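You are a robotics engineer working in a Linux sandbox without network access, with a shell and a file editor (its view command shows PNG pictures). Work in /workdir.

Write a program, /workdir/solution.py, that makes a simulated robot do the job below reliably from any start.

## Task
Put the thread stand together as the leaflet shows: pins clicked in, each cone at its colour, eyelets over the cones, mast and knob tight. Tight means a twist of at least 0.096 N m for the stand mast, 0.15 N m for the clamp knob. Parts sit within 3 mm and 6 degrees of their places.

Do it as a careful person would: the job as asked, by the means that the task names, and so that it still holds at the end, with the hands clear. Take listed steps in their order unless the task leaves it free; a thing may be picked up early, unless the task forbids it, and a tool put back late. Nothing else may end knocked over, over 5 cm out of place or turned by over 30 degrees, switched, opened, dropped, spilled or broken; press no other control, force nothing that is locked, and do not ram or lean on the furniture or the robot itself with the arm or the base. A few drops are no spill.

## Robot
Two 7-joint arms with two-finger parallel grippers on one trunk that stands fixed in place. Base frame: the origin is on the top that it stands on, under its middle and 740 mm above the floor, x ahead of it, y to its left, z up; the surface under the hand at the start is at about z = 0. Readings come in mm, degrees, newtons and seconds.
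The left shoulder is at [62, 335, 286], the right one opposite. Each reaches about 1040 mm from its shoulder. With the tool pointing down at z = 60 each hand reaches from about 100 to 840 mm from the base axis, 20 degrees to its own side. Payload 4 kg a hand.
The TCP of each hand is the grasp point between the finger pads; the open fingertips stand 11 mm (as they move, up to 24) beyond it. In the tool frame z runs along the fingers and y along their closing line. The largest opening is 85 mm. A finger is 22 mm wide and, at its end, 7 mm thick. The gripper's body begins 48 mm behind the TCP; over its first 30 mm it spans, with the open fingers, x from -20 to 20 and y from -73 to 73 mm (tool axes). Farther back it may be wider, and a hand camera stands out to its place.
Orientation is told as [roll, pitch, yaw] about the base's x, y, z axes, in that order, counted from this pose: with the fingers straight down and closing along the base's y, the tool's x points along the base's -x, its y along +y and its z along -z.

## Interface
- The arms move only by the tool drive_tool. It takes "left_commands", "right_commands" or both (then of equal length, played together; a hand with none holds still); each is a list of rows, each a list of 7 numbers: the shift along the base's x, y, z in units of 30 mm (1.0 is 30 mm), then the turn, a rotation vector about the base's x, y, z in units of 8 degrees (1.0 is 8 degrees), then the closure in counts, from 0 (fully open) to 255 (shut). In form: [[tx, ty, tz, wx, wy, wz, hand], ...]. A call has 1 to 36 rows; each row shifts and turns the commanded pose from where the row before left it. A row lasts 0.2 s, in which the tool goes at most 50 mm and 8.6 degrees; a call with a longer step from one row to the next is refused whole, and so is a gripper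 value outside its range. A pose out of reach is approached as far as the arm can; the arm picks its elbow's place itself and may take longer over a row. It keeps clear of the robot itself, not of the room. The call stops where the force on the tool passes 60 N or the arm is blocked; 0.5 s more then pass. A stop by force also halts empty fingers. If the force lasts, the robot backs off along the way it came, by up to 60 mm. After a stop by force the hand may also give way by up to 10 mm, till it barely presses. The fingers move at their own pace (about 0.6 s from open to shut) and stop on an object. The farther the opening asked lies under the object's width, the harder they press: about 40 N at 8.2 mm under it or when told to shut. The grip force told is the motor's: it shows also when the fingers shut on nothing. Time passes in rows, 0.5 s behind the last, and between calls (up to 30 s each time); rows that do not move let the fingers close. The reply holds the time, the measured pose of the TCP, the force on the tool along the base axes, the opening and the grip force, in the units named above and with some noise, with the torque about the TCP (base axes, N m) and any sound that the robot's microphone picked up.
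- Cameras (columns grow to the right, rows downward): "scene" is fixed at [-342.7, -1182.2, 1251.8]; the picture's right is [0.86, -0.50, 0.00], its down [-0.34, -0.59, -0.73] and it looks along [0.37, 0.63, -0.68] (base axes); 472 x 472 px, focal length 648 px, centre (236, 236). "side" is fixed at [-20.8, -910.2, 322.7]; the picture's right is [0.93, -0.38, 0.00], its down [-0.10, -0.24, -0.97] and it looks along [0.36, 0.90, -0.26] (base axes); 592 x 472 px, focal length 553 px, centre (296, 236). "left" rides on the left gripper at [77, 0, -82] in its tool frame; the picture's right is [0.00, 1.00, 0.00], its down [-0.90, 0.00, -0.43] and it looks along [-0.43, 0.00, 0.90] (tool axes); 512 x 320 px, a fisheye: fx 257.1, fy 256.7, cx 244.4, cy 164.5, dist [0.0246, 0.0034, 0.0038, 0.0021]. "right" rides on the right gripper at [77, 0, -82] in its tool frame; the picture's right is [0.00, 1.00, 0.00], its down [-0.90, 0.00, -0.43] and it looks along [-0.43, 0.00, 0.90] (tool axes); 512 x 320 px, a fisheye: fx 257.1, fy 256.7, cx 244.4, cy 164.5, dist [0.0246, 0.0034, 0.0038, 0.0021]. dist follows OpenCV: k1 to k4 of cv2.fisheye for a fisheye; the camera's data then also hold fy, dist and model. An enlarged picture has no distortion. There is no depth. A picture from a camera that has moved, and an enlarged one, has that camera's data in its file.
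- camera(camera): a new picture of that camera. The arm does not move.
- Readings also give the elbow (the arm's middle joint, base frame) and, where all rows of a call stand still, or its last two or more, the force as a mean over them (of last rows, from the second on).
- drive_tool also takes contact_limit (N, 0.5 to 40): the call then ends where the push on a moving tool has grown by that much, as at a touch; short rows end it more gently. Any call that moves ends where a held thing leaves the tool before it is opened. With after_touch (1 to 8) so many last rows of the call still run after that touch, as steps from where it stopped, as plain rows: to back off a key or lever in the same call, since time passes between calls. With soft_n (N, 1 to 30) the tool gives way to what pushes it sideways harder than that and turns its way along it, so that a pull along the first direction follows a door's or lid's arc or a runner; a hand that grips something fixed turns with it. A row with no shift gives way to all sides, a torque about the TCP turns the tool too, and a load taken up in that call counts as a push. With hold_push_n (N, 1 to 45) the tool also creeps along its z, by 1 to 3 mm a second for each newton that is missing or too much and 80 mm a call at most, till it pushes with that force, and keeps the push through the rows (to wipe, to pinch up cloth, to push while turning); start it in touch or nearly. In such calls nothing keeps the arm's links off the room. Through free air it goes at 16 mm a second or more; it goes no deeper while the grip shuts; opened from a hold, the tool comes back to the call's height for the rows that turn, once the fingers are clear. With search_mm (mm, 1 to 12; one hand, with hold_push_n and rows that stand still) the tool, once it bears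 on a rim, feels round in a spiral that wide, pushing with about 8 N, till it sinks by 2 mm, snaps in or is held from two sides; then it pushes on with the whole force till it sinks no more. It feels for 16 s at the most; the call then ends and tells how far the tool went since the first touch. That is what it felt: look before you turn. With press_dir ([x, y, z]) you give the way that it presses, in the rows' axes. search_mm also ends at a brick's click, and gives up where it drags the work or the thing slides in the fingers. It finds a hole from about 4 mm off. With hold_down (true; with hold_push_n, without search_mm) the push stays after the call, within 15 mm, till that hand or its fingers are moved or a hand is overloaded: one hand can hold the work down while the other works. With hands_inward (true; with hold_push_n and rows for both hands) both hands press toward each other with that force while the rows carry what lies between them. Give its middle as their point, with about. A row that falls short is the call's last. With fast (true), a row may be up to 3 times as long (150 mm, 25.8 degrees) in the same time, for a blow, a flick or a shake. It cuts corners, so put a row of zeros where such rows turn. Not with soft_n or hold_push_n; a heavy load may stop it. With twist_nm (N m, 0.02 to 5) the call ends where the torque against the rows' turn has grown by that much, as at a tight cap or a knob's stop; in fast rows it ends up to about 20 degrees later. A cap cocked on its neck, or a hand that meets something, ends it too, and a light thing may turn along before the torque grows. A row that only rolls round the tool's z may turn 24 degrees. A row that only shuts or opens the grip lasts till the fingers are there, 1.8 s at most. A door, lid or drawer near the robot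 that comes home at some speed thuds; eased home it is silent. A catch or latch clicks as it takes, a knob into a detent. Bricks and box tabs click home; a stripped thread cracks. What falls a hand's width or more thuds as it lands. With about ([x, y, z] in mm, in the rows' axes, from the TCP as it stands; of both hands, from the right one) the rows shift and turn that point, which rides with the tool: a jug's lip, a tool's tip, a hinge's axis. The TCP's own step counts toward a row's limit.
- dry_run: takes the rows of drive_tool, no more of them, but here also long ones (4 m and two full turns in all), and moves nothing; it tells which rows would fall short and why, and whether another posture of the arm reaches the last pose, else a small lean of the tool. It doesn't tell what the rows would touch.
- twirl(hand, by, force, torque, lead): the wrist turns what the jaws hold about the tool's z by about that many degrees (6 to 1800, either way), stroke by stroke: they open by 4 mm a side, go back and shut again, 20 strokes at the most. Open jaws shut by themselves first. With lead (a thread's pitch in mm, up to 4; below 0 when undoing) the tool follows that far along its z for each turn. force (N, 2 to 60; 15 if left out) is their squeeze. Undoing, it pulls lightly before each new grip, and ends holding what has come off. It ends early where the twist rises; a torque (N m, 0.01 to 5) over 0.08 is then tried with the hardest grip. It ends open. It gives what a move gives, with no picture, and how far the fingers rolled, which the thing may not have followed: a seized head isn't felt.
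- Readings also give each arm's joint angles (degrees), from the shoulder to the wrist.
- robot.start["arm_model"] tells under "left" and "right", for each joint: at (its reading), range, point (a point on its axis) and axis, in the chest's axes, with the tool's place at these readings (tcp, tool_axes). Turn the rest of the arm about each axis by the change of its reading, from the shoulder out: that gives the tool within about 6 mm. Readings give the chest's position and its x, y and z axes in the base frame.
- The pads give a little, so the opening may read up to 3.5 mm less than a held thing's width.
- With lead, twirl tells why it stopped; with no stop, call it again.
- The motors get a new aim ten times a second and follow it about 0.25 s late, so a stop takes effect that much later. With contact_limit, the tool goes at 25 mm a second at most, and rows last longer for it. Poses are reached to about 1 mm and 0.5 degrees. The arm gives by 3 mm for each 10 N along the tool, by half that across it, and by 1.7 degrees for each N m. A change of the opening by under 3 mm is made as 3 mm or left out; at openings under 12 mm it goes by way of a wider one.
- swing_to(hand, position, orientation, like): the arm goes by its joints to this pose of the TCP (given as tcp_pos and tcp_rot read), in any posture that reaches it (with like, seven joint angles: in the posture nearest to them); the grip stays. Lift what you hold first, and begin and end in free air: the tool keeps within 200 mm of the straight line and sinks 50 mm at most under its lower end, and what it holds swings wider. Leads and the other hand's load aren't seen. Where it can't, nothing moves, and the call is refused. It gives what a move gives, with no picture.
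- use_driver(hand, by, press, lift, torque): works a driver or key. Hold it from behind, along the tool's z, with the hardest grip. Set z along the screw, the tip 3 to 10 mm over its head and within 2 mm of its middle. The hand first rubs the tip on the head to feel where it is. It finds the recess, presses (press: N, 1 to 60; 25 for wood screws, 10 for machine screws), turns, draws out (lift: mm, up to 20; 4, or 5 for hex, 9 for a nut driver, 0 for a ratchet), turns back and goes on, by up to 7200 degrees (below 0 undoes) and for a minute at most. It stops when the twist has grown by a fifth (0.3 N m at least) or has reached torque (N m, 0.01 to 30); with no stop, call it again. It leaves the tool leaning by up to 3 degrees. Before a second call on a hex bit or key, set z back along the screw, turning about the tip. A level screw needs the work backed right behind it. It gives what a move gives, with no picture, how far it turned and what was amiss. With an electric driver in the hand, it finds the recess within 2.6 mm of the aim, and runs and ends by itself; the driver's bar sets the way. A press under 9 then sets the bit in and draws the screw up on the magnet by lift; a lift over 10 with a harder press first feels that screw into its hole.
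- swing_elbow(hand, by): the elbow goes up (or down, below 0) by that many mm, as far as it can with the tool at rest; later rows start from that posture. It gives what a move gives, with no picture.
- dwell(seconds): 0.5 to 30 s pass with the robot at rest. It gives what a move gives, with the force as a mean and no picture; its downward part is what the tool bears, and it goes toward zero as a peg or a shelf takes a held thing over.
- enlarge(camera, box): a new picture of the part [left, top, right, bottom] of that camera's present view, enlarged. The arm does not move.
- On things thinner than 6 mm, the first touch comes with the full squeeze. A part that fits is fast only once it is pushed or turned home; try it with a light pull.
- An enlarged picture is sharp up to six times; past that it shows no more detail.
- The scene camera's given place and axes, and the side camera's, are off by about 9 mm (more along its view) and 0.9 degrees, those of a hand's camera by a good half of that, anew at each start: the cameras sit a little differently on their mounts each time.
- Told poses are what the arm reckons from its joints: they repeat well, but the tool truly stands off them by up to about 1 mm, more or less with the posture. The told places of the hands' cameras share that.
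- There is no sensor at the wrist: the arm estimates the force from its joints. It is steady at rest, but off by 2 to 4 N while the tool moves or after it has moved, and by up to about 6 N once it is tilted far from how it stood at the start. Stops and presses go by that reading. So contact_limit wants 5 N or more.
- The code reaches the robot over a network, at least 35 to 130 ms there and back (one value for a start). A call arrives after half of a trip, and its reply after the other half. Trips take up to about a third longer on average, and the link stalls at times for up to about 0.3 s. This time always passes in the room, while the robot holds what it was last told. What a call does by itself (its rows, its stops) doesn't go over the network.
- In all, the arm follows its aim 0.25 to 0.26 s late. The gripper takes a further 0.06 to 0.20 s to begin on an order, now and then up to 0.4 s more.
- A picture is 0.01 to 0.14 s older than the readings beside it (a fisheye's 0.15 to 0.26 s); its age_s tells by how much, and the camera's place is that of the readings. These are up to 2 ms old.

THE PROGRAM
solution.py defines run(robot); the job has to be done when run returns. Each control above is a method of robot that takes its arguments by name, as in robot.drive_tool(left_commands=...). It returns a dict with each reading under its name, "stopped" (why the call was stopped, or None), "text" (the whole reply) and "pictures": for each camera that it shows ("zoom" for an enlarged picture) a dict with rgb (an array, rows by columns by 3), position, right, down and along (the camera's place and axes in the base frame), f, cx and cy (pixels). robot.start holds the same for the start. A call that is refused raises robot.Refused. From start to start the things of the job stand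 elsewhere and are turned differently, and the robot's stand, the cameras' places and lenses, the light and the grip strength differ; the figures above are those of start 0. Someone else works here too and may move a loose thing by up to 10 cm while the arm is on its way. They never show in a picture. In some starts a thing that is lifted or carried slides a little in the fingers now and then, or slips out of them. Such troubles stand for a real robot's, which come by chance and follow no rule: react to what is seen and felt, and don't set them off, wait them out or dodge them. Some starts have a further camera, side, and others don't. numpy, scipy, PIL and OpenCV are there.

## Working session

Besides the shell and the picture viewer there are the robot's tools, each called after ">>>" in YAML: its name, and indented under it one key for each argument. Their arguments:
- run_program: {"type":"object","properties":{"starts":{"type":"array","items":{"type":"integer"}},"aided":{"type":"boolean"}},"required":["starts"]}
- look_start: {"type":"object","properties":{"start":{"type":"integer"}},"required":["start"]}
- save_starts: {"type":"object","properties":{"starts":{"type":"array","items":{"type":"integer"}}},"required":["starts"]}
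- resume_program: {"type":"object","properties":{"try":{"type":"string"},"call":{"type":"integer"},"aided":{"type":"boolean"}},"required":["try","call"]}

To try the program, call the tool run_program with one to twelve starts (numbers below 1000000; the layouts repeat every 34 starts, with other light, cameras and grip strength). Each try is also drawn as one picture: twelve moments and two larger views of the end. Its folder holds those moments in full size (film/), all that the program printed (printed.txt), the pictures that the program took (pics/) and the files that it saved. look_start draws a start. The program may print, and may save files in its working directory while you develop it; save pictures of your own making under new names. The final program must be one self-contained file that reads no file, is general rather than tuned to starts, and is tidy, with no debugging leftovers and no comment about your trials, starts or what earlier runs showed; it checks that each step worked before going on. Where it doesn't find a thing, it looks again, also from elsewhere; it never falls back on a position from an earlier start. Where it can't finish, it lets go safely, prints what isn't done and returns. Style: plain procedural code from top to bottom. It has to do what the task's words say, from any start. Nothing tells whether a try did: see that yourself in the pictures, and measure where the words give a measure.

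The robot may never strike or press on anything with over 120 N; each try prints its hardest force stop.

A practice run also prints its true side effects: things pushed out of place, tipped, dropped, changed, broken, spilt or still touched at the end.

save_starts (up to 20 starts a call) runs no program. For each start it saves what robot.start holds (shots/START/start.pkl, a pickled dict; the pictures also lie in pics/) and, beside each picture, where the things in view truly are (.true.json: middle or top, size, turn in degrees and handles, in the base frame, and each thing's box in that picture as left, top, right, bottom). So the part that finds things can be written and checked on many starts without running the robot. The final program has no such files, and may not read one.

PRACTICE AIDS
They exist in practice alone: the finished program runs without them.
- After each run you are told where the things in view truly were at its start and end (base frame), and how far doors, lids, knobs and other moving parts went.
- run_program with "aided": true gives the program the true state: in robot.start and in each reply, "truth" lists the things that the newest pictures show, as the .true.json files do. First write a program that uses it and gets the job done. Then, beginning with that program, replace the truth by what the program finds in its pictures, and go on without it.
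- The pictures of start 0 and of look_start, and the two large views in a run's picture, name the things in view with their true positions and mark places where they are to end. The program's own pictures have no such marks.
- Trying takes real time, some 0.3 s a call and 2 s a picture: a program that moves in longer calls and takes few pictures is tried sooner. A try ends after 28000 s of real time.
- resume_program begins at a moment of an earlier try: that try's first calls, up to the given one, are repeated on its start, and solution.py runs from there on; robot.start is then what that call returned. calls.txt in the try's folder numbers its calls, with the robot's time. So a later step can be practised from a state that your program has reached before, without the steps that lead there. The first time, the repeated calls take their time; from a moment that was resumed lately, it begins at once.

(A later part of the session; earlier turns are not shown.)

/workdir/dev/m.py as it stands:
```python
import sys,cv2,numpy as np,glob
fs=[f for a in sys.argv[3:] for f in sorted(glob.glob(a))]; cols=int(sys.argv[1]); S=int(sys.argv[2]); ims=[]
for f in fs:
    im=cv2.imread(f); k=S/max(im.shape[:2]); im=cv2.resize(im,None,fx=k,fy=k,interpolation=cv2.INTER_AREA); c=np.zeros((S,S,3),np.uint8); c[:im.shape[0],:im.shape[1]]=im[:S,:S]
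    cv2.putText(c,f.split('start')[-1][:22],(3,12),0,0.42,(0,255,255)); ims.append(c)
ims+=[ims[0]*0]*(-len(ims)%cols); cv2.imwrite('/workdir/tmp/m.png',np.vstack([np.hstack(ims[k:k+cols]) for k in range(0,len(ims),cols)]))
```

```bash
cd /workdir && cat src/70_handle.py src/65_grip.py
```

```text
# Handling things

def ease_grip(job, hand):
    """A firm grip squashes a pad's hole. Ease it, while the pad still lies, till it is only just held. Tells if it is."""
    for _ in range(3):
        reply = set_opening(job, hand, PAD_OPENING)
        if -0.7 < reply[hand + "_opening"] - PAD_OPENING < 2.0 and 1.0 < reply[hand + "_gripper_force"] < 6.0:
            return True
    return False


def close_on(job, hand, thing):
    """Shut the fingers. Tells whether they hold a thing of the right width; if not, they open again."""
    grip = grip_of(thing)
    reply = set_opening(job, hand, 0.0)
    fitting = abs(reply[hand + "_opening"] - grip["width"]) < 3.0 + 0.12 * grip["width"]
    if fitting and reply[hand + "_gripper_force"] > SLACK_GRIP and (thing["kind"] != "pad" or ease_grip(job, hand)):
        return True
    set_opening(job, hand, grip["open"])
    return False


def squared(grip):
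    """How closing fingers leave a thing: its axis across their closing line, and midway between them."""
    axis, pinch = grip[1][:, 2], np.array([0.0, 0.0, 12.0])
    turning = turn(np.degrees(np.cross(axis, unit(axis * [1, 0, 1]))))
    return (pinch + turning @ (grip[0] - pinch)) * [1, 0, 1], turning @ grip[1]


def pick(job, hand, thing, poses):
    """Take a thing, with a look at it from afar and one from close by, and lift it clear."""
    was, least = thing["pose"], 0.45 if thing["pose"][1][2, 2] > 0.999 else 0.3
    job["opening"][hand] = grip_of(thing)["open"]
    travel(job, hand, poses[-1])
    for width, rises in ((4.0 if thing["on"] == "rack" else 9.0, (32.0, 12.0)), (2.5, (12.0, 0.0))):
        look_at(job, hand, thing, width, least)
        grasp = joined(thing["pose"], relative(was, poses[0]))
        touched = lead(job, hand, [shifted(grasp, rise * UP) for rise in rises], step=5.0, still=REST, contact_limit=8.0)
        if touched and tool_pose(job, hand)[0][2] > grasp[0][2] + 2.0:
            break
        settle(job, hand, shifted(grasp, (rises[-1] + touched) * UP))
    grip = squared(held_as(thing, tool_pose(job, hand)))
    if tool_pose(job, hand)[0][2] > grasp[0][2] + 2.5 or not close_on(job, hand, thing):
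        thing["on"] = None
        job["blocked"].append(grasp)
        job["shunned"][hand].append(grasp)
        nudge(job, hand, 60.0 * UP, step=15.0)
        raise Mishap(f"the fingers did not get hold of the {thing['kind']}")
    thing.update(on=hand, pose=grip, taken=True, finds=[])
    nudge(job, hand, 32.0 * UP, step=6.0)
    overhung = clearance(job, poses[1], grip_of(thing)["width"], np.vstack(trunk_parts(job)), thing) < 2.0
    lead(job, hand, [shifted(poses[-1 if overhung else 1], grasp[0] - poses[0][0])], step=20.0, still=2)
    measure_grip(job, hand)


def put_down(job, hand):
    """Set the held thing down on a free spot of the table, where it has to be sought afresh."""
    thing = held_by(job, hand)
    for _ in range(2):
        poses, _ = plan_place(job, hand, thing, thing["pose"], None)
        if poses is None:
            raise Mishap(f"there is no place to put the {thing['kind']} down")
        make_room(job, hand, poses)
        travel(job, hand, poses[-1])
        measure_grip(job, hand)
    lead(job, hand, [shifted(poses[0], -2.0 * UP)], step=4.0, still=1, contact_limit=6.0)
    thing.update({"pose": pose_of(job, thing), "on": None, "at tip": False})
    thing.setdefault("spots", []).append(middle_of(SHAPES[thing["kind"]], thing["pose"]))
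    set_opening(job, hand, grip_of(thing)["open"])
    lead(job, hand, [poses[-1]], step=10.0)


def step_aside(job, hand, thing, over, centre):
    """A shift from the pose over a point, away from the camera's side, after which nothing in the hand hides that point."""
    shape, toward = SHAPES[thing["kind"]], unit(over[1][:, 0] * [1, 1, 0])
    extent, points = (shape["solid"] @ joined(over, thing["pose"])[1].T @ toward).max(), centre + ring(8.0, 0.0)
    for distance in np.arange(11.0, 60.0, 5.0):
        tool = shifted(over, 6.0 * UP - (extent + distance) * toward)
        eye, held = hand_camera(job, hand, tool)["place"], joined(tool, thing["pose"])
        hidden = hidden_by_fingers({"tool": tool, "opening": job["now"][hand + "_opening"]}, points, eye).any()
        if "round" in shape:
            hidden |= hidden_by_part(shape["profile"], into(held, points), into(held, eye), 1.0).any()
        if not hidden:
            break
    return tool[0] - over[0]


def bring_over(job, hand, thing, seat):
    """Carry the held thing to its seat, and measure the seat and the grip. Gives the thing's pose as it meets the entry."""
    grip = grip_of(thing)
    poses, _ = plan_place(job, hand, thing, thing["pose"], seat)
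    planned = relative(job["base"]["pose"], joined(poses[-1], thing["pose"]))
    make_room(job, hand, poses)
    travel(job, hand, poses[-1])
    look_at(job, hand, job["base"], 9.0, 0.4)
    measure_grip(job, hand)
    entry = joined(job["base"]["pose"], (np.r_[seat[:2], grip["entry"]], planned[1]))
    high = holding_pose(joined(job["base"]["pose"], planned), thing["pose"])
    if not grip["ring"] or (thing["kind"] in RODS and level_pitch(thing["pose"]) < -32.0):
        lead(job, hand, [high], step=15.0)
        return entry
    over = holding_pose(shifted(entry, HOVER * UP), thing["pose"])
    beside = step_aside(job, hand, thing, over, entry[0])
    lead(job, hand, [shifted(high, beside), shifted(over, beside)], step=20.0, still=REST)
    found = find_ring(job, hand, entry[0], grip["ring"], 4.0)
    entry = entry if found is None else (found, entry[1])
    lead(job, hand, [holding_pose(shifted(entry, (HOVER + 6.0) * UP), thing["pose"])], step=15.0)
    return entry


def thread_on(job, hand, thing, entry):
    """Lower the held thing till it has entered. Where it meets a rim, look at the grip again and try gently to the side.

    A leaning hand's camera judges distance poorly, so the tries then spread farther along its view."""
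    closing, pitch = unit(holding_pose(entry, thing["pose"])[1][:, 1] * [1, 1, 0]), level_pitch(thing["pose"])
    spread = 1.0 + abs(pitch) / 14.0
    tries = [(1.6 * i + 0.8 * j, 1.4 * j) for i in range(-6, 7) for j in range(-2, 3)]
    tries.sort(key=lambda aside: math.hypot(aside[0] / spread, aside[1]))
    for count, (along, across) in enumerate(tries[:1] + tries[:19]):
        start = holding_pose(shifted(entry, along * np.cross(closing, UP) + across * closing + HOVER * UP), thing["pose"])
        lead(job, hand, [start], step=10.0, still=2)
        settle(job, hand, start, thing["pose"][0])
        nudge(job, hand, -(HOVER + grip_of(thing)["dip"]) * UP, step=1.0, still=2, contact_limit=5.0)
        sunk = entry[0][2] - pose_of(job, thing)[0][2]
        if sunk > 3.0:
            return
        nudge(job, hand, (sunk + HOVER + 16.0 * (count % 5 == 0)) * UP, step=8.0, still=REST * (count % 5 == 0))
        if count % 5 == 0 and measure_grip(job, hand) > 0.55 and abs(level_pitch(thing["pose"]) - pitch) > 5.0:
            break
    raise Mishap(f"the {thing['kind']} does not go on")


def thread_pad(job, hand, pad, entry):
    """Put a pad over its pin's tip in one quick move and look whether it went on, or came loose there.

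    A miss shifts it in the fingers. The next try then aims a little to the side, if need be with a new grip."""
    was, misses = pad["pose"], pad.get("misses", 0)
    aside = holding_pose(entry, was)[1] @ PAD_AIMS[misses % len(PAD_AIMS)]
    start = holding_pose(shifted(entry, np.r_[aside[:2], 1.5]), was)
    lead(job, hand, [shifted(start, 0.5 * UP)], step=5.0, still=2)
    settle(job, hand, start, was[0], 0.2)
    pad["at tip"] = True
    reply = drive(job, hand, [shifted(aimed_pose(job, hand), -(1.5 + grip_of(pad)["dip"]) * UP)], still=2)
    share = measure_grip(job, hand)
    place, axes = pose_of(job, pad)
    if (entry[0][2] - place[2] > 2.5 and axes[2, 2] > 0.94) if share > 0.55 else reply[hand + "_gripper_force"] < SLACK_GRIP:
        pad["pose"] = was
        return
    pad["misses"] = misses + 1
    lead(job, hand, [shifted(start, 10.0 * UP)], step=2.0, still=REST)
    if measure_grip(job, hand) < 0.9 or misses % 2 or pose_of(job, pad)[1][2, 2] < 0.995:
        job["shunned"][hand].append(start)
        put_down(job, hand)
    raise Mishap("the pad missed its pin")


def let_go(job, hand, thing, seat):
    """Open the fingers round a seated thing and draw them up clear of it."""
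    thing.update(on="stand", pose=upright(*seat))
    nudge(job, hand, max(0.0, tool_pose(job, hand)[0][2] - aimed_pose(job, hand)[0][2]) * UP, contact_limit=40.0)
    set_opening(job, hand, grip_of(thing)["open"] - 4.0)
    top = max(grip_of(thing)["entry"], seat[2] + height_of(thing))
    nudge(job, hand, (top + 60.0 - aimed_pose(job, hand)[0][2]) * UP, step=15.0, still=REST)


def reach_in(job, hands, options, opening, without, guide):
    """Bring the handiest of some empty hands to a pose at a thing that guides it, after a look at that thing.

    Each option lists that pose and the approach to it. Gives the hand and the option's poses as corrected."""
    points = obstacles(job, without, None if len(hands) > 1 else other(hands[0]))
    choices = [(*easiest(job, hand, options, opening, points, BASE_TOP), hand) for hand in hands]
    poses, _, hand = min(choices, key=lambda entry: entry[1])
    if poses is None:
        raise Mishap(f"no hand gets to its place at the {guide['kind']}")
    if len(hands) > 1:
        ease_arm(job, hand)
        make_room(job, hand, poses)
    job["opening"][hand], was = opening, guide["pose"]
    travel(job, hand, poses[-1])
    look_at(job, hand, guide, 6.0, 0.3)
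    poses = [joined(guide["pose"], relative(was, pose)) for pose in poses]
    if lead(job, hand, poses[::-1], step=5.0, still=2, contact_limit=8.0):
        job["shunned"][hand].append(poses[0])
        raise Mishap(f"the {hand} hand met something at the {guide['kind']}")
    settle(job, hand, poses[0])
    return hand, poses


def shove(job, thing):
    """Push a thing that no hand can take to where it has more room. Either way it has to be sought afresh."""
    hands, without = empty_hands(job), [thing] + [job["base"]] * bool(solid_of(job, thing)[:, 2].min() > 12.0)
    points = obstacles(job, without)
    for way, length in shoves(job, thing, points):
        options = shove_options(thing, way, length)
        if any(easiest(job, hand, options, 0.0, points, BASE_TOP)[0] for hand in hands):
            hand, _ = reach_in(job, hands, options, 0.0, without, thing)
            thing.update(pose=shifted(thing["pose"], length * way), on=None, finds=[])
            nudge(job, hand, 12.0 * UP - 5.0 * way, step=4.0)
            nudge(job, hand, 80.0 * UP, step=15.0)
            return
    thing["on"] = None
    raise Mishap(f"no hand can take the {thing['kind']}")


# Looking at what a hand holds

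def fit_held(job, picture, kind, grip, swing):
    """How a thing sits in the hand, also after sliding or tipping by up to some degrees, and the share of its edges met.

    Of two fits that meet as many edges, the one nearer to how it sat before is believed."""
    tool, shape = picture["tool"], SHAPES[kind]
    was, pinch = joined(tool, grip), out_of(tool, np.array([0.0, 0.0, 12.0]))
    across, aside, down = np.pad([np.cross(UP, tool[1][:, 1]), tool[1][:, 1], -UP], [(0, 0), (0, 3)])
    hinges = [] if kind == "knob" else [tool[1][:, 1], np.cross(was[1][:, 2], tool[1][:, 1])]
    tips = [about(axis, pinch, was) for axis in hinges]
    sought = np.array([aside, down, across, *tips[:1]])
    swings = np.linspace(-swing, swing, max(7, 1 + int(swing)))
    grids = [np.linspace(-2.0, 2.0, 9), np.linspace(-2.0, 2.0, 7), [-2.0, 0.0, 2.0], swings][:len(sought)]
    best = (was, 0.0, -1.0)
    for slide in (None, *np.arange(0.0, 37.0, 4.0), -4.0, -8.0):
        pose = was if slide is None else search_pose(job, [picture], shape, nudged(was, slide * down), sought, grids)
        for freedoms in ([aside, down, *tips], [across, aside, down, *tips], [across, aside, down, *tips]):
            pose, share = refine_pose(job, [picture], shape, pose, np.array(freedoms), reach=1.5)
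            strayed = (out_of(pose, into(was, pinch)) - pinch) @ across[:3]
            tipped = np.degrees(np.linalg.norm(pose[1][:, 2] - was[1][:, 2])) / swing
            belief = share + 0.04 * (across is freedoms[0]) - 0.008 * strayed ** 2 - 0.15 * tipped ** 2 - 0.04 * bool(slide)
            best = max(best, (pose, share, belief), key=lambda entry: entry[2])
        if best[1] > 0.87:
            break
    return relative(tool, best[0]), best[1]


def fit_held_pad(job, picture, grip):
    """The same for a felt pad, which the fingers squash and which tips easily between them."""
    tool, shape = picture["tool"], SHAPES["pad"]
    middle, closing = out_of(joined(tool, grip), 4.5 * UP), tool[1][:, 1]
    normal = unit(np.cross(np.cross(closing, (tool[1] @ grip[1])[:, 2]), closing))
    axes = np.stack([np.cross(closing, normal), closing * (picture["opening"] + 0.3) / 58.0, normal], axis=1)
    grids = [np.linspace(-2.0, 2.0, 7), np.linspace(-4.0, 4.0, 11), np.linspace(-6.0, 6.0, 13), np.linspace(-6.0, 6.0, 5)]
    best = (None, 0.0, -1.0)
    for tipped in (None, 0.0, 14.0, -14.0, 28.0, -28.0, 42.0, -42.0):
        tipping = turn((tipped or 0.0) * closing)
        pose = (middle - 4.5 * tipping @ normal, tipping @ axes)
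        freedoms = np.array([*np.pad([closing, np.cross(UP, closing), UP], [(0, 0), (0, 3)]), about(closing, middle, pose)])
        if tipped is not None:
            pose = search_pose(job, [picture], shape, pose, freedoms, grids)
        freedoms = np.pad(freedoms, [(0, 1), (0, 1)]) + np.diag([0, 0, 0, 0, 1.0], 2)[:5]
        for reach in (1.5, 1.0):
            pose, share = refine_pose(job, [picture], shape, pose, freedoms, reach=reach)
        best = max(best, (pose, share, share - 0.001 * abs(tipped or 0.0)), key=lambda entry: entry[2])
        if best[1] > 0.9:
            break
    return relative(tool, (best[0][0], unit(best[0][1].T).T)), best[1]


def measure_grip(job, hand):
    """Look how the held thing sits in the hand now. Gives the share of its edges that were met."""
    thing = held_by(job, hand)
    kind, solid = thing["kind"], solid_of(job, thing)
    picture = take_picture(job, hand, np.vstack([solid, solid - 20.0 * UP]), 8.0)
    if kind == "pad":
        grip, share = fit_held_pad(job, picture, thing["pose"])
    else:
        hanging = kind != "bar" and pose_of(job, thing)[1][2, 2] > 0.9
        grip, share = fit_held(job, picture, kind, thing["pose"], 2.4 if hanging else 30.0)
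        if hanging and share < 0.7:
            tipped = fit_held(job, picture, kind, thing["pose"], 30.0)
            grip, share = tipped if tipped[1] > share + 0.15 else (grip, share)
    if share > 0.55:
        thing["pose"] = grip
    return share
```

```bash
cd /workdir && cat src/00_head.py src/10_motion.py src/20_camera.py; cat dev/G dev/res.py; cat build.sh; cat dev/x18.py
```

```text
"""Put the thread stand together as its leaflet shows.

Both hand cameras survey the table and are calibrated on the stand's base. Then the leaflet's steps are done in their
order: pins, felt pads, inserts, cones, mast, guide bar, knob. Each part is measured before it is taken and again in the
hand, and each step is checked. A part that was moved or dropped is sought anew and, if need be, stood up again.

Lengths are in mm and angles in degrees. A pose is a pair of a place and a matrix of axes. All that is known is kept in
the dictionary `job`; a thing in it has a kind, a pose, and what it is on (the table, the rack, the stand, a hand, or
None while it is lost)."""

import contextlib
import heapq
import itertools
import math

import cv2
import numpy as np
from scipy.optimize import least_squares
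from scipy.spatial import cKDTree
from scipy.spatial.transform import Rotation

# The robot
HANDS = ("left", "right")
DOWN = np.diag([-1.0, 1.0, -1.0])
UP = np.array([0.0, 0.0, 1.0])
UPPER_ARM, FOREARM, WRIST = 421.0, 314.0, 309.5
POST_PLATE, POLE = {"box": ([-108, -30, 82], [78, 30, 112])}, np.array([[15.0, 0.0, 110.0], [-215.0, 0.0, 900.0]])
TABLE_REACH = ((-200.0, -720.0), (940.0, 720.0))
REST = 4
WIDE, SLACK_GRIP = 85.2, 0.6

# The stand and the rack, each in its own frame
SEATS = (-120.0, -40.0, 40.0, 120.0)
COLOURS = ("red", "green", "yellow", "blue")
BASE_TOP, PIN_TOP = 20.0, 105.0
RACK_PINS, RACK_MAST = (0.0, 45.0, 90.0, 135.0), 195.0
RACK_WOOD, BASE_BLOCK = {"profile": [(20, 0), (20, 32)]}, {"box": ([-163, -44, 0], [163, 72, 19])}
RODS = ("pin", "mast")
SCREWS = {"mast": {"thread": 4.6, "lead": 1.25, "torque": 0.15}, "knob": {"thread": 5.3, "lead": 1.0, "torque": 0.23}}

# Seeing
CELL = 4.0
FOUND = 0.4
ON_TABLE, TURNING_ON_TABLE = np.eye(6)[[0, 1]], np.eye(6)[[0, 1, 5]]

# Handling. A part is pinched at a height (contact, or one of lying) and a distance aside of its axis, with the
# fingertips some depth below. It goes onto a ring of some radius at the height entry, and is in after the dip.
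HOVER, LIFT = 3.5, 95.0
FORK = 12.8
PAD_OPENING = 53.0
PAD_AIMS = [(0.0, 0.0, 0.0), (0.0, 0.0, 0.0), (0.0, 0.8, 0.0), (0.0, -0.8, 0.0), (0.8, 0.0, 0.0), (-0.8, 0.0, 0.0)]
GRIP_FIELDS = ("contact", "depth", "aside", "lying", "width", "open", "lean", "entry", "ring", "dip")
GRIPS = {
    "pin": (82.0, 18.5, 0.0, (16.0, 30.0, 44.0, 56.0, 70.0, 84.0), 8.0, 28.0, 15.0, BASE_TOP, 4.5, 8.0),
    "pad": (6.5, 5.8, 0.0, (4.5,), 43.0, 74.0, 40.0, PIN_TOP, 3.0, 6.5),
    "insert": (12.0, 6.0, 0.0, (10.0,), 34.0, 54.0, 40.0, PIN_TOP, 3.0, 8.0),
    "cone": (58.0, 6.0, 0.0, (42.0, 56.0), 46.8, 68.0, 40.0, PIN_TOP, None, 8.0),
    "mast": (180.0, 22.4, 0.0, (70.0, 110.0, 145.0, 180.0), 16.0, 36.0, 0.0, 34.0, 3.0, 7.0),
    "bar": (6.0, 4.5, -24.3, (5.0,), 14.0, 36.0, 30.0, 242.0, 2.1, 8.0),
    "knob": (10.0, 6.5, 0.0, (8.0,), 25.6, 48.0, 0.0, 242.0, 2.1, 5.0),
}


# Poses and calls to the robot

class Mishap(Exception):
    """A step did not go as planned."""


def unit(v):
    return v / np.linalg.norm(v, axis=-1, keepdims=True)


def wrap(angle):
    return (angle + 180.0) % 360.0 - 180.0


def heading(v):
    return math.degrees(math.atan2(v[1], v[0]))


def turn(vector):
    """Rotation matrix of a rotation vector given in degrees."""
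    return cv2.Rodrigues(np.radians(np.asarray(vector, float)))[0]


def upright(x, y, z=0.0, yaw=0.0):
    """A pose: a place and the axes there."""
    return np.array([x, y, z], float), turn([0, 0, yaw])


def into(pose, points):
    return (points - pose[0]) @ pose[1]


def out_of(pose, points):
    return points @ pose[1].T + pose[0]


def joined(outer, inner):
    return out_of(outer, inner[0]), outer[1] @ inner[1]


def relative(outer, pose):
    return into(outer, pose[0]), outer[1].T @ pose[1]


def shifted(pose, shift):
    return pose[0] + shift, pose[1]


def tool_axes(yaw, pitch=0.0, roll=0.0):
    return turn([0, 0, yaw]) @ turn([0, pitch, 0]) @ turn([roll, 0, 0]) @ DOWN


def tool_angles(axes):
    """Yaw, pitch and roll of the tool's axes."""
    axes = axes @ DOWN
    return heading(axes[:, 0]), -math.degrees(math.asin(np.clip(axes[2, 0], -1, 1))), heading(axes[2, :0:-1])


def call(job, control, **arguments):
    try:
        reply = getattr(job["robot"], control)(**arguments)
    except job["robot"].Refused as refusal:
        raise Mishap(f"{control} was refused: {refusal}") from refusal
    if "left_tcp_pos" in reply:
        job["now"] = reply
    job["heard"] += " ".join(text for text in reply["text"].splitlines() if text.startswith("heard"))
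    return reply


def tool_pose(job, hand):
    roll, pitch, yaw = job["now"][hand + "_tcp_rot"]
    return np.array(job["now"][hand + "_tcp_pos"], float), tool_axes(yaw, pitch, roll)


def aimed_pose(job, hand):
    """Where the next rows start from: the last pose asked for, or after a stop the measured one."""
    return job["aim"][hand] or tool_pose(job, hand)


def closure(job, hand):
    """The counts for the opening that is asked of a hand."""
    return float(np.interp(job["opening"][hand], [0.0, 7.9, 18.0, 25.2, WIDE], [255.0, 230.0, 200.0, 180.0, 0.0]))


def rows_for(job, hand, poses, step=40.0):
    """Rows that lead the tool through the poses in straight pieces."""
    rows = []
    for (place, axes), (next_place, next_axes) in zip([aimed_pose(job, hand), *poses], poses):
        shift = next_place - place
        twist = Rotation.from_matrix(next_axes @ axes.T).as_rotvec(degrees=True)
        count = max(1, math.ceil(max(np.linalg.norm(shift) / step, np.linalg.norm(twist) / 8.0)))
        rows += [[*(shift / 30.0 / count).tolist(), *(twist / 8.0 / count).tolist(), closure(job, hand)]] * count
    return rows


def drive(job, hand, poses, still=0, step=40.0, **options):
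    """Lead the tool through the poses, then stand for some rows."""
    rows = rows_for(job, hand, poses, step) + [[0.0] * 6 + [closure(job, hand)]] * still
    goal = poses[-1] if poses else aimed_pose(job, hand)
    for first in range(0, len(rows), 36):
        reply = call(job, "drive_tool", **{hand + "_commands": rows[first:first + 36]}, **options)
        if reply["stopped"] or "out of reach" in reply["text"]:
            break
    job["aim"][hand] = None if reply["stopped"] or "out of reach" in reply["text"] else goal
    return reply


def within_reach(job, hand, poses):
    """Whether the robot itself expects to get through the poses."""
    rows = np.array(rows_for(job, hand, poses))
    rows = [[*part[:, :6].sum(axis=0).tolist(), closure(job, hand)] for part in np.array_split(rows, min(len(rows), 36))]
    return f"{hand} hand would fall short" not in call(job, "dry_run", **{hand + "_commands": rows})


def set_opening(job, hand, opening):
    job["opening"][hand] = opening
    return drive(job, hand, [], still=4)


# Cameras

def told_place(picture):
    return np.array(picture["position"], float), np.stack([picture["right"], picture["down"], picture["along"]], axis=1)


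def camera_of(picture, mount):
    """The picture's camera, corrected by how it truly sits on its mount."""
    axes = told_place(picture)[1]
    return {"place": picture["position"] + axes @ mount[:3], "axes": axes @ turn(mount[3:]),
            "focus": np.array([picture["f"], picture.get("fy", picture["f"])]),
            "centre": np.array([picture["cx"], picture["cy"]]) - 0.5, "dist": picture.get("dist")}


def project(camera, points):
    seen = (points - camera["place"]) @ camera["axes"]
    if camera["dist"] is None:
        scale = 1.0 / np.maximum(seen[..., 2], 1e-6)
    else:
        aside = np.maximum(np.hypot(seen[..., 0], seen[..., 1]), 1e-9)
        angle = np.minimum(np.arctan2(aside, seen[..., 2]), 1.6)
        scale = angle * np.polyval([*camera["dist"][::-1], 1.0], angle ** 2) / aside
    return seen[..., :2] * scale[..., None] * camera["focus"] + camera["centre"]


def hand_camera(job, hand, pose=None):
    """The hand's camera with the tool at a pose, or where it is now, without taking a picture."""
    pose = pose or tool_pose(job, hand)
    picture = job["lens"][hand]
    camera = camera_of(picture, job["mount"][hand])
    return dict(camera, place=out_of(pose, into(picture["tool"], camera["place"])),
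                axes=pose[1] @ picture["tool"][1].T @ camera["axes"])


def take_picture(job, hand, points=None, margin=0.0):
    """A picture from the resting hand: its whole view, or enlarged to show the points with a margin in mm.

    The camera's place is reckoned from the tool's readings, so that what it measures agrees with them."""
    if points is None:
        picture = call(job, "camera", camera=hand)["pictures"][hand]
    else:
        camera = hand_camera(job, hand)
        points = np.atleast_2d(points)
        pixels = project(camera, points)
        reach = margin * camera["focus"][0] / np.linalg.norm(points - camera["place"], axis=1)[:, None]
        low = np.clip((pixels - reach).min(axis=0), [30, 0], [420, 280])
        high = np.clip((pixels + reach).max(axis=0), low + 40, [460, 320])
        picture = call(job, "enlarge", camera=hand, box=[int(v) for v in (*low, *high)])["pictures"]["zoom"]
    picture = dict(picture, hand=hand, tool=tool_pose(job, hand), opening=job["now"][hand + "_opening"])
    lens = job["lens"].setdefault(hand, picture)
    place, axes = joined(picture["tool"], relative(lens["tool"], told_place(lens)))
    return dict(picture, position=place, right=axes[:, 0], down=axes[:, 1], along=axes[:, 2])
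#!/bin/bash
# G run from to [pattern]: compact log lines between two call numbers
awk -F'[][ ]' -v a=$2 -v b=$3 '$2>=a && $2<=b' runs/$1/log.txt | grep -E "${4:-.}" | grep -vE "${X:-dry_r}" | sed -E 's/ +/ /g; s/array//g; s/\[ /[/g; s/ \]/]/g; s/ q\[[^]]*\]//; s/stopped: //; s/the //g' | cut -c1-${W:-140}


def load_job(robot, cands):
    r=robot.dwell(seconds=0.5); best=None
    for tr,c in cands:
        for l in open(f'/workdir/runs/{tr}/log.txt'):
            if l.startswith(f'[{c} ') and '=====' in l:
                job=pickle.load(open(f'/workdir/runs/{tr}/job{c:03d}.pkl','rb'))
                d=abs(float(l.split()[1][:-1])-r['t'])+min(np.linalg.norm(job['aim'][h][0]-r[h+'_tcp_pos']) if job['aim'][h] else 5 for h in HANDS)
                if best is None or d<best[0]: best=(d,job,c,l.split('===== ')[1].strip())
    d,job,c,name=best; job.update(robot=robot,now=r); CALLS[0]=c+1; J['job']=job
    if 'mirror' not in job: job['mirror']={'left':np.ones(7),'right':A([-1,1,-1,1,-1,1,-1.])}
    log('resumed',name,d); return job,[s[0] for s in steps(job)].index(name)
#!/bin/bash
# build.sh [dev extra files...]: without arguments the final program
cd /workdir; cat src/*.py "$@" > solution.py; python3 -m py_compile solution.py && wc -l solution.py


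_steps=steps
def steps(job): return _steps(job)[:8]
_close=close_on
def close_on(job,hand,thing):
    z=job['now'][hand+'_tcp_pos'][2]; r=_close(job,hand,thing)
    if thing['kind']=='pad': log('  CLOSE',r,f"padz {thing['pose'][0][2]:.1f} z {z} -> {job['now'][hand+'_tcp_pos'][2]}")
    return r
```

```bash
cd /workdir && W=170 X='dry_r|enlarge|camera' dev/G 054_start169 340 470 | head -110
```

```text
[342 607] drive r [294.8 -28. 108.1] [0.3 -60. 136.1] F[-3.5 -2.2 1.3] op 8.1/29.8 ["stopped in row 9 (right hand): force on tool changed by as much as was asked; command
[350 618] drive r [287.8 -20.2 103.1] [0.1 -59.7 136.3] F[-2.6 0.7 5.8] op 8.1/30.2 []
[351 619] drive r [287.8 -20.1 99.8] [0.2 -59.6 136.2] F[-2. 1.4 5.4] op 8.1/29.8 []
[352 620] drive r [287.4 -20.2 98.4] [-0.2 -59.9 136.5] F[-1.4 1.8 8.] op 8.1/30.0 []
[353 621] drive r [287.4 -19.5 97.] [-0.2 -60.2 136.6] F[-1.8 1.1 12.8] op 8.1/30.3 []
[354 622] drive r [287.1 -19.4 95.9] [-0.2 -60.5 136.6] F[-1.8 0.1 16.] op 8.1/29.6 []
[355 624] drive r [287.1 -19.6 92.9] [-0.3 -60.5 136.6] F[-2.6 1. 15.6] op 8.1/29.9 []
[356 625] drive r [287.3 -19.7 89.9] [-0.3 -60.5 136.7] F[-3.4 -0.6 16.6] op 8.1/30.1 []
[357 626] drive r [287.5 -19.8 86.7] [-0.2 -60.5 136.6] F[-5.1 -1.8 16.7] op 8.1/29.6 []
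[358 627] drive r [287.3 -20. 83.7] [-0.3 -60.4 136.6] F[-3.5 -1.5 16.9] op 8.1/30.0 []
[359 628] drive r [287.4 -20. 80.6] [0. -60.5 136.5] F[-4.9 -1.7 16.9] op 8.1/29.6 []
[360 629] drive r [287.3 -20. 77.9] [0. -60.5 136.4] F[-4.2 -0.9 14.8] op 8.1/29.4 []
[361 630] drive r [287.4 -19.9 74.7] [0.1 -60.5 136.4] F[-4.2 -1.8 14.7] op 8.1/30.1 []
[362 632] drive r [287.3 -20.1 71.8] [0.1 -60.4 136.3] F[-3.4 -1.4 15.8] op 8.1/29.8 []
[363 633] drive r [287.3 -19.9 68.3] [0.1 -60.5 136.3] F[-3.9 -1. 15.7] op 8.1/29.5 []
[364 634] drive r [287.2 -19.9 66.] [0.1 -60.5 136.3] F[-3.5 -1.1 16.8] op 8.1/29.8 []
[365 635] drive r [287.2 -20.1 63.9] [0.1 -60.6 136.4] F[-3.5 -2.2 18.9] op 8.1/29.3 []
[366 636] drive r [287.1 -20.2 61.5] [0.1 -60.6 136.4] F[-3.7 -2.4 19.9] op 8.1/29.6 []
[367 637] drive r [287.1 -20.4 59.4] [0.1 -60.7 136.3] F[-3.6 -3.2 21.4] op 8.1/29.9 []
[368 638] drive r [287.1 -20.3 56.6] [0.1 -60.8 136.3] F[-4.1 -3.9 22.7] op 8.1/29.4 []
[369 640] drive r [286.9 -20.3 54.5] [0.1 -60.9 136.4] F[-4.4 -4. 23.7] op 8.1/29.5 []
[370 641] drive r [286.7 -20.2 54.7] [0.4 -60.1 136.] F[-3.2 -0.6 4.1] op 8.1/29.4 []
[375 651] fit base [275.5 29.4 0.3] -88.6 d [-0.4 0.4 0.] share 1.00
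[376 655] drive r [277.1 -10.9 139.5] [-0.2 0.1 -120.1] F[0.9 -2.3 1.8] op 0.0/24.4 []
[378 658] drive r [276.1 -10.1 135.6] [-0.2 0.1 -120.1] F[-0.6 -1.3 1.5] op 0.0/23.4 []
[379 659] drive r [276.2 -10. 133.] [-0.2 0.1 -120.1] F[-0.5 -0.7 2.7] op 0.0/24.0 []
[380 660] drive r [276.5 -10.2 130.2] [-0.2 0.1 -120.1] F[-0.3 -0.5 1.9] op 0.0/24.4 []
[381 661] drive r [276.8 -10.3 127.1] [-0.2 0.1 -120.1] F[-0.6 -0.5 1.7] op 0.0/24.2 []
[382 662] drive r [276.9 -9.7 126.9] [-0.3 0.5 -120.] F[-0.8 -0.4 7.7] op 0.0/23.8 []
[383 663] drive r [277.4 -9. 126.9] [-0.4 0.6 -120.] F[-1.2 -1.1 13.3] op 0.0/24.0 []
[384 664] drive r [277.8 -8.7 126.9] [-0.5 0.8 -120.] F[-1.5 -1.5 19.5] op 0.0/24.8 []
[385 666] drive r [277.8 -8.7 126.8] [-0.5 0.8 -120.1] F[-1.4 -4.1 26.3] op 0.0/24.5 []
[386 667] drive r [277.9 -8.8 126.7] [-0.6 0.9 -120.1] F[-2.1 -5.9 33.] op 0.0/23.9 []
[387 668] drive r [278.2 -8.8 126.7] [-0.7 1. -120.1] F[-2.6 -7.9 39.7] op 0.0/24.5 []
[388 669] drive r [278.8 -8.8 126.8] [-0.8 1.2 -120.1] F[-2.6 -8.3 45.9] op 0.0/23.7 []
[389 670] drive r [279. -8.8 126.7] [-0.8 1.3 -120.1] F[-2.4 -10.9 52.6] op 0.0/24.0 []
[390 672] PRINT pin at yellow mark: pin does not click in
[390 672] at attempt > click_pin 
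[391 674] FIND AGAIN pin
[400 687] SPOTF pin (([332.4, -150.3, 0.1]), 0, 2) 0.30 cpu 18
[409 722] SPOTF pin (([379.3, -121.4, 0.1]), 0, 2) 0.13 cpu 19
[409 722] free pin [331.5 -155.6 0.1] 0.0 tilt 1.8 d [-0.9 -5.4 0.] share 0.00
[418 756] swing r [379.5 -213.3 430.4] [0.2 0.1 -159.9] F[-2.1 0.5 -1.8] op 85.1/0.2 []
[421 761] free pin [277.6 -10.4 9.3] -88.3 tilt 6.7 d [1.1 0.2 4.3] share 0.70
[421 761] found pin stand [40. 0. 5.] 0
[424 768] swing r [379.4 -213.4 430.5] [0. -0.2 -159.8] F[-2.3 2.4 -2.1] op 85.1/0.0 []
[427 771] fit base [275.5 29.3 -0.] -88.6 d [0. -0.1 0.] share 1.00
[428 776] drive r [276.7 -11.1 138.9] [-0.1 0. -120.1] F[-1.3 0.1 0.1] op 0.0/23.9 []
[429 777] drive r [277.2 -10.9 136.3] [-0.1 0. -120.1] F[-2.1 1.5 1.1] op 0.0/24.0 []
[430 778] drive r [277.1 -10.9 133.5] [-0.1 0. -120.1] F[-1.8 1.2 2.5] op 0.0/24.0 []
[431 779] drive r [277.1 -11.2 129.8] [-0.1 0. -120.1] F[-1.7 0.2 2.] op 0.0/23.9 []
[432 780] drive r [277. -11.3 126.9] [-0.1 0. -120.1] F[-1.5 1.1 2.3] op 0.0/24.3 []
[433 781] drive r [277.3 -10.5 126.8] [-0.2 0.1 -120.1] F[-2.3 0.2 6.7] op 0.0/23.8 []
[434 782] drive r [277.6 -9.8 126.7] [-0.2 0.4 -120.1] F[-2.2 0.3 13.] op 0.0/24.7 []
[435 784] drive r [278.1 -9. 126.7] [-0.3 0.5 -120.1] F[-2.8 -0.4 19.5] op 0.0/24.1 []
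[436 785] drive r [278.1 -9. 126.6] [-0.3 0.7 -120.1] F[-3.2 -1.3 26.1] op 0.0/24.2 []
[437 786] drive r [278.3 -9. 126.6] [-0.4 0.7 -120.] F[-4. -3. 32.8] op 0.0/23.4 []
[438 787] drive r [278.3 -9. 126.6] [-0.4 0.8 -120.1] F[-3.8 -5.4 39.9] op 0.0/24.3 []
[439 788] drive r [278.5 -9. 126.5] [-0.4 0.9 -120.1] F[-4.2 -6.9 46.6] op 0.0/23.5 []
[440 789] drive r [278.6 -8.8 126.4] [-0.4 0.9 -120.] F[-4.6 -8.8 53.4] op 0.0/24.3 []
[441 791] PRINT pin at yellow mark: pin does not click in
[441 791] at attempt > click_pin 
[442 793] FIND AGAIN pin
[451 806] SPOTF pin (([276. , -7.4, 15.5]), 0, 3) 0.33 cpu 17
[454 830] swing r [380. -213.6 430.2] [0. -0.1 -160.2] F[-1.5 1.1 -0.5] op 85.1/0.0 []
[463 842] SPOTF pin (([276.2, -8.7, 15.6]), 0, 3) 0.26 cpu 18
[463 842] free pin [277.2 -10.1 8.8] 0.3 tilt 5.7 d [1.2 -2.8 -6.8] share 0.76
[466 866] swing r [379.5 -213.9 430.1] [-0.2 0.1 -159.8] F[-2.3 0.3 0.4] op 85.1/0.1 []
```

```bash
cd /workdir && cat dev/harness4.py; ls runs/054_start169 | grep -E '^(o3[4-9]|o4[0-4]|job)' | tr '\n' ' '
```

```text
import sys,pickle,time,traceback
A=np.array; np.set_printoptions(suppress=True,precision=1,linewidth=200)
_run=run; J={}; N=[0]; CALLS=[0]; MISH=[]; _print=print
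def print(*a):
    s=' '.join(str(x) for x in a); MISH.append(s); log('PRINT',s)
    e=sys.exc_info()
    if e[0]: log('  at',' > '.join(f.name for f in traceback.extract_tb(e[2])),'' if e[0] is Mishap else 'BUG '+traceback.format_exc())
def log(*a): _print(f"[{CALLS[0]} {J['job']['now']['t'] if J else 0:.0f}]",*a,file=LOG)
def st(job,h):
    r=job['now']; return f"{h[0]} {A(r[h+'_tcp_pos'])} {A(r[h+'_tcp_rot'])} F{A(r[h+'_force'])} op {r[h+'_opening']}/{r[h+'_gripper_force']} q{[int(x) for x in r[h+'_joint angles']]}"
_call=call
def call(job,control,**k):
    J['job']=job; r=_call(job,control,**k); CALLS[0]+=1
    extra=[l for l in r['text'].split('\n') if l.startswith(('heard','stopped','the ','fingers','strokes')) or 'reach' in l or 'short' in l]
    h=k.get('hand') or ('left' if 'left_commands' in k else 'right')
    if control not in('camera','enlarge') and (extra or 'contact_limit' in k or control!='drive_tool'): log('  ',control[:5],st(job,h),[e[:135] for e in extra])
    if r.get('truth'): J['truth']=r['truth']
    return r
def dump(job,pic,shape,pose,tag,screens=()):
    cam=camera_of(pic,job['mount'][pic['hand']]); e=visible_edges(pic,cam,shape,pose,screens); im=pic['rgb'].copy()
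    for u,v in project(cam,out_of(pose,e[:,:3])): cv2.circle(im,(int(round(u*8)),int(round(v*8))),7,(0,255,0),-1,cv2.LINE_AA,3)
    cv2.imwrite(f'o{CALLS[0]:03d}_{tag}.jpg',im[...,::-1],[1,80])
def kind_of(shape): return next((k for k,s in SHAPES.items() if s is shape),'ring').split()[-1]
def slim(p): return {k:v for k,v in p.items() if k!='slopes'}
def tilt(p): return math.degrees(math.acos(np.clip(p[1][2,2],-1,1)))
_fit=fit_on_table
def fit_on_table(job,pictures,shape,pose,width,screens=()):
    p2,s=_fit(job,pictures,shape,pose,width,screens)
    if len(pictures)==1 and not J.get('quiet'):
        log('fit',kind_of(shape),p2[0],f'{heading(p2[1][:,0]):.1f} d',p2[0]-pose[0],f'share {s:.2f}'); dump(job,pictures[0],shape,p2,kind_of(shape),screens)
    return p2,s
_free=fit_freely
def fit_freely(job,pictures,shape,pose,width,screens=()):
    q=J.get('quiet'); J['quiet']=True; p2,s=_free(job,pictures,shape,pose,width,screens); J['quiet']=q
    if not q:
        log('free',kind_of(shape),p2[0],f'{heading(p2[1][:,0]):.1f} tilt {tilt(p2):.1f} d',p2[0]-pose[0],f'share {s:.2f}'); dump(job,pictures[0],shape,p2,'free',screens)
        pickle.dump(dict(P=[slim(p) for p in pictures],mount=job['mount'],kind=next(k for k,v in SHAPES.items() if v is shape),pose=pose,screens=screens),open(f'free{CALLS[0]:03d}.pkl','wb'))
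    return p2,s
_spot=spot
def spot(job,view,kind,taken,fallen=False):
    J['quiet']=True; t0=time.process_time(); p,s=_spot(job,view,kind,taken,fallen); J['quiet']=False
    log('SPOTF' if fallen else 'spot',kind,None if p is None else (p[0],round(heading(p[1][:,0])),round(tilt(p))),f'{s:.2f} cpu {time.process_time()-t0:.0f}')
    if fallen and p is not None and len(view['pictures'])<4: dump(job,view['pictures'][0],SHAPES[kind],p,'spot')
    return p,s
_view=table_view
def table_view(job,pictures,low,high,known=None):
    pickle.dump(dict(P=[slim(p) for p in pictures],mount=job['mount'],low=low,high=high,known=None,things=job['things'],shoulder=job['shoulder'],edges=job['edges']),open(f'view{CALLS[0]:03d}.pkl','wb')); return _view(job,pictures,low,high,known)
_mount=fit_mount
def fit_mount(job,hand,pictures,base):
    J['quiet']=True; r=_mount(job,hand,pictures,base); J['quiet']=False; log('mount',hand,len(pictures),job['mount'][hand],r[0][0],f'{r[1]:.2f}'); return r
TN={'pad':'felt pad','insert':'cone insert','bar':'guide bar','cone':'thread cone','pin':'spool pin','mast':'mast','knob':'knob'}
_held=fit_held
def fit_held(job,pic,kind,grip,swing):
    g,s=_held(job,pic,kind,grip,swing); P=joined(pic['tool'],g); dump(job,pic,SHAPES[kind],P,'held')
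    pickle.dump(dict(pic=slim(pic),mount=job['mount'],kind=kind,grip=grip),open(f'held{CALLS[0]:03d}.pkl','wb'))
    c=out_of(P,A([0,-25.75,5]) if kind=='bar' else A([0,0,SHAPES[kind]['blocks'][0,5]/2])); tr=''
    T=[t for t in J.get('truth',[]) if TN[kind.split()[-1]] in t['name']]
    if T:
        t=min(T,key=lambda t:np.linalg.norm(t['centre']-c)); tr=f"true off {(t['centre']-c)@pic['tool'][1]} tilt {t['tilt']}"
    log('held',kind,g[0],'d',g[0]-grip[0],f'tilt {tilt(P):.1f} share {s:.2f}',tr); return g,s
def stilt(tool,g): return math.degrees(math.asin((tool[1]@g[1])[:,2]@unit(np.cross(tool[1][:,1],UP))))
_hpad=fit_held_pad
def fit_held_pad(job,pic,grip):
    g,s=_hpad(job,pic,grip); P=joined(pic['tool'],g); dump(job,pic,SHAPES['pad'],(P[0],P[1]*[1,(pic['opening']+.3)/58,1]),'held')
    pickle.dump(dict(pic=slim(pic),mount=job['mount'],kind='pad',grip=grip),open(f'held{CALLS[0]:03d}.pkl','wb'))
    c=out_of(P,4.5*UP); tr=''; T=[t for t in J.get('truth',[]) if 'felt' in t['name']]; J['share']=s
    if T:
        t=min(T,key=lambda t:np.linalg.norm(t['centre']-c)); tr=f"true off {(t['centre']-c)@pic['tool'][1]} tilt {t['tilt']}"
    log('held pad',g[0],'d',g[0]-grip[0],f"tilt {stilt(pic['tool'],g):.1f} share {s:.2f} op {pic['opening']}",tr); return g,s
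_pick=pick
def pick(job,hand,thing,poses):
    log('PICK',thing['kind'],hand,thing['pose'][0],'yaw,pitch',A(tool_angles(poses[0][1])[:2])); _pick(job,hand,thing,poses); log('  picked',st(job,hand))
_plan=plan
def plan(job,thing,seat,limit=np.inf):
    t0=time.process_time(); r=_plan(job,thing,seat,limit)
    if limit>0: log('plan',thing['kind'],'table' if seat is None else 'seat',f'{r[0]:.1f}',r[1],f'cpu {time.process_time()-t0:.0f}')
    return r
_bring=bring_over
def bring_over(job,hand,thing,seat):
    r=_bring(job,hand,thing,seat); log('  over',r[0]); return r
_put=put_down
def put_down(job,hand):
    log('PUT DOWN',hand); _put(job,hand)
_again=find_again
def find_again(job,thing):
    log('FIND AGAIN',thing['kind']); _again(job,thing); log('  found',thing['kind'],thing['on'],thing['pose'][0],round(tilt(thing['pose'])))
_bar=measure_bar
def measure_bar(job,hand,bar):
    a=_bar(job,hand,bar); T={t['name']:t for t in J.get('truth',[])}
    log('BAR askew',round(a,2),[(n,t.get('turn'),t.get('tilt')) for n,t in T.items() if 'guide' in n or 'base' in n]); return a
_attempt=attempt
def attempt(job,name,action,arguments,tries=12):
    log('=====',name); pickle.dump(dict({k:v for k,v in job.items() if k!='robot'},now={k:v for k,v in job['now'].items() if k not in('pictures','truth')},step=name),open(f'job{CALLS[0]:03d}.pkl','wb')); return _attempt(job,name,action,arguments,tries)
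def run(robot):
    global LOG
    LOG=open('log.txt','w',buffering=1); t0=time.time()
    try: (dev_run if 'dev_run' in globals() else _run)(robot)
    except Exception: log(traceback.format_exc()); MISH.append(traceback.format_exc()[-300:])
    _print('; '.join(MISH)[:500],f'real {time.time()-t0:.0f}')
_tp=thread_pad
def thread_pad(job,hand,pad,entry):
    m=pad.get('misses',0); y=pad['pose'][0][1]
    try: _tp(job,hand,pad,entry); log('PADTRY',hand,m,f"y {y:.1f} ok share {J['share']:.2f}",st(job,hand)[:60])
    except Mishap as e: log('PADTRY',hand,m,f'y {y:.1f} MISS',e); raise
_ease=ease_grip
def ease_grip(job,hand):
    c=CALLS[0]; r=_ease(job,hand); log('  ease',CALLS[0]-c,job['now'][hand+'_opening'],job['now'][hand+'_gripper_force']); return r
_shove=shove
def shove(job,thing):
    log('SHOVE',thing['kind'],thing['pose'][0]); _shove(job,thing); log('  SHOVED',thing['pose'][0])
_way=make_way
def make_way(job,thing):
    log('MAKE WAY',thing['kind'],thing['pose'][0]); _way(job,thing)
job002.pkl job008.pkl job086.pkl job124.pkl job150.pkl job711.pkl job740.pkl job783.pkl job816.pkl job859.pkl job896.pkl job898.pkl o375_base.jpg o400_spot.jpg o409_free.jpg o409_spot.jpg o421_free.jpg o427_base.jpg 
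```

```bash
cd /workdir && W=170 X='dry_r|enlarge|camera' dev/G 054_start169 296 349 | tail -22; echo ...; W=170 X='dry_r|enlarge|camera|swing|drive' dev/G 054_start169 470 712 | head -60; W=190 dev/G 054_start169 690 712; python3 dev/m.py 3 420 runs/054_start169/o375_base.jpg runs/054_start169/o421_free.jpg runs/054_start169/o427_base.jpg
```

```text
[298 543] held pin [67.6 -0.5 62.8] d [-0.5 -0.5 4.3] tilt 84.2 share 0.92 
[298 543] picked r [269.2 0.3 141.9] [-0.1 25.1 -57.3] F[-2.2 -1.4 -1.4] op 8.1/30.2
[302 553] fit base [276. 28.9 0.5] -88.7 d [0.2 -0.4 0.] share 0.97
[303 553] held pin [66.4 -0.3 63.7] d [-1.2 0.2 0.9] tilt 0.2 share 0.94 
[304 554] over [276.9 -11. 20.3]
[306 560] drive r [291.6 -24.1 108.6] [1.3 -59. 135.4] F[-0.8 1. 1.3] op 8.1/29.5 ["stopped in row 9 (right hand): force on tool changed by as much as was asked; commande
[308 562] held pin [66.5 -0.2 63.8] d [0.1 0.1 0.1] tilt 0.4 share 0.97 
[313 569] drive r [290.3 -24. 108.5] [0.1 -58.6 135.7] F[-1.6 -0.9 0.] op 8.1/30.0 ["stopped in row 9 (right hand): force on tool changed by as much as was asked; command
[318 576] drive r [292.7 -24.4 109.1] [1.1 -58.4 135.3] F[-2.5 1. -0.5] op 8.1/29.7 ["stopped in row 9 (right hand): force on tool changed by as much as was asked; comman
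[324 583] drive r [289.9 -22.4 108.5] [1.2 -58.4 135.3] F[-1.2 0.3 0.9] op 8.1/29.7 ["stopped in row 9 (right hand): force on tool changed by as much as was asked; comman
[330 591] drive r [293.1 -26.1 108.8] [0.2 -58.4 136.] F[-0.5 0. 0.2] op 8.1/30.3 ["stopped in row 9 (right hand): force on tool changed by as much as was asked; commande
[337 600] drive r [289.1 -22.3 108.] [0.7 -59. 135.7] F[-0.4 -2.2 0.2] op 8.1/29.7 ["stopped in row 9 (right hand): force on tool changed by as much as was asked; command
[339 602] held pin [67.6 0.4 62.] d [1.1 0.6 -1.8] tilt 0.9 share 0.96 
[342 607] drive r [294.8 -28. 108.1] [0.3 -60. 136.1] F[-3.5 -2.2 1.3] op 8.1/29.8 ["stopped in row 9 (right hand): force on tool changed by as much as was asked; command
...
[475 878] free pin [277.5 -10.4 8.6] -88.2 tilt 5.7 d [1. 0.3 3.3] share 0.76
[475 878] found pin stand [40. 0. 5.] 0
[481 888] fit base [275.3 29.5 0.2] -88.5 d [-0.2 0.3 0.] share 1.00
[495 909] PRINT pin at yellow mark: pin does not click in
[495 909] at attempt > click_pin 
[496 910] FIND AGAIN pin
[505 923] SPOTF pin (([303.3, -135.5, 0.3]), 0, 6) 0.29 cpu 18
[517 960] SPOTF pin (([275.4, -91.7, 18.7]), 30, 71) 0.12 cpu 19
[517 960] free pin [306.1 -132.1 0.3] 0.3 tilt 6.4 d [2.9 3.4 0.] share 0.08
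[529 997] free pin [277.6 -10.4 8.3] -88.2 tilt 6.3 d [1.3 0. 3.] share 0.74
[529 997] found pin stand [40. 0. 5.] 0
[535 1007] fit base [275.4 29.7 0.3] -88.6 d [0.1 0.1 0.] share 1.00
[551 1030] PRINT pin at yellow mark: pin does not click in
[551 1030] at attempt > click_pin 
[552 1032] FIND AGAIN pin
[561 1045] SPOTF pin (([276.2, -8.5, 17.6]), 0, 4) 0.28 cpu 17
[576 1086] SPOTF pin (([275.3, -5.4, 21.7]), -86, 72) 0.14 cpu 17
[576 1086] free pin [276.2 -8.6 15.7] 0.1 tilt 3.9 d [0. -0. -1.9] share 0.38
[585 1119] free pin [276.9 -10.2 9.1] -88.4 tilt 6.3 d [0.5 0.1 3.7] share 0.73
[585 1119] found pin stand [40. 0. 5.] 0
[591 1129] fit base [275.2 29.6 0.4] -88.6 d [-0.1 -0.1 0.] share 1.00
[605 1149] PRINT pin at yellow mark: pin does not click in
[605 1149] at attempt > click_pin 
[606 1151] FIND AGAIN pin
[615 1164] SPOTF pin (([332.8, -147.5, 0.]), 0, 0) 0.30 cpu 16
[627 1199] SPOTF pin (([380.5, -124.6, 0.1]), 0, 3) 0.11 cpu 18
[627 1199] free pin [332.1 -139.8 2.3] -0.0 tilt 1.9 d [-0.7 7.7 2.3] share 0.04
[639 1237] free pin [277.9 -10.3 8.8] -88.2 tilt 6.3 d [1.6 0. 3.6] share 0.72
[639 1237] found pin stand [40. 0. 5.] 0
[645 1247] fit base [275.5 29.6 0.2] -88.5 d [0.3 -0. 0.] share 1.00
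[660 1269] PRINT pin at yellow mark: pin does not click in
[660 1269] at attempt > click_pin 
[661 1271] FIND AGAIN pin
[670 1284] SPOTF pin (([297.5, -145.2, 5.3]), 0, 3) 0.23 cpu 15
[682 1318] SPOTF pin (([239.2, -128.5, 18.9]), 26, 89) 0.23 cpu 18
[682 1318] free pin [300.4 -139.4 13.3] 0.0 tilt 1.0 d [2.9 5.8 8.] share 0.08
[694 1355] free pin [277.2 -9.9 8.7] -88.1 tilt 3.7 d [0.6 0.5 3.4] share 0.68
[694 1355] found pin stand [40. 0. 5.] 0
[700 1365] fit base [275.4 29.7 0.3] -88.6 d [-0.1 0.1 0.] share 1.00
[711 1381] ===== pin at blue mark
[712 1383] plan pin seat 21.0 right cpu 0
[712 1383] PICK pin right [444.9 -294.6 6.] yaw,pitch [-135. -0.]
[694 1355] free pin [277.2 -9.9 8.7] -88.1 tilt 3.7 d [0.6 0.5 3.4] share 0.68
[694 1355] found pin stand [40. 0. 5.] 0
[697 1361] swing r [379.6 -214.1 430.9] [-0.2 -0.1 -160.1] F[-1.3 2.3 0.2] op 85.1/0.0 []
[700 1365] fit base [275.4 29.7 0.3] -88.6 d [-0.1 0.1 0.] share 1.00
[701 1369] drive r [276.7 -9.7 138.9] [0.2 0.1 -119.9] F[-1.1 1.7 0.6] op 0.0/24.4 []
[704 1372] drive r [276.7 -10.4 135.8] [0.2 0.1 -119.9] F[-2. 0.7 -0.4] op 0.0/24.3 []
[705 1374] drive r [276.5 -10.7 133.1] [0.2 0.1 -119.9] F[-1.5 0.6 0.] op 0.0/23.6 []
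[706 1375] drive r [277.1 -9.2 132.9] [0.3 0. -119.9] F[-2. -0.7 6.8] op 0.0/23.9 []
[707 1376] drive r [277.4 -8.1 132.6] [0.3 0.2 -119.8] F[-1.2 -0.8 12.6] op 0.0/24.0 []
[708 1377] drive r [277.6 -8. 132.5] [0.3 0.4 -119.8] F[-1.5 -0.9 18.6] op 0.0/24.0 []
[709 1378] drive r [278.2 -8.8 129.] [0.4 0.2 -119.8] F[-0.8 -1.5 19.1] op 0.0/24.1 ['heard: snap']
[710 1379] drive r [278.4 -8.4 129.] [0.4 0.3 -119.8] F[-0.6 -2.1 22.3] op 0.0/23.8 []
[711 1381] ===== pin at blue mark
[712 1383] plan pin seat 21.0 right cpu 0
[712 1383] PICK pin right [444.9 -294.6 6.] yaw,pitch [-135. -0.]
```

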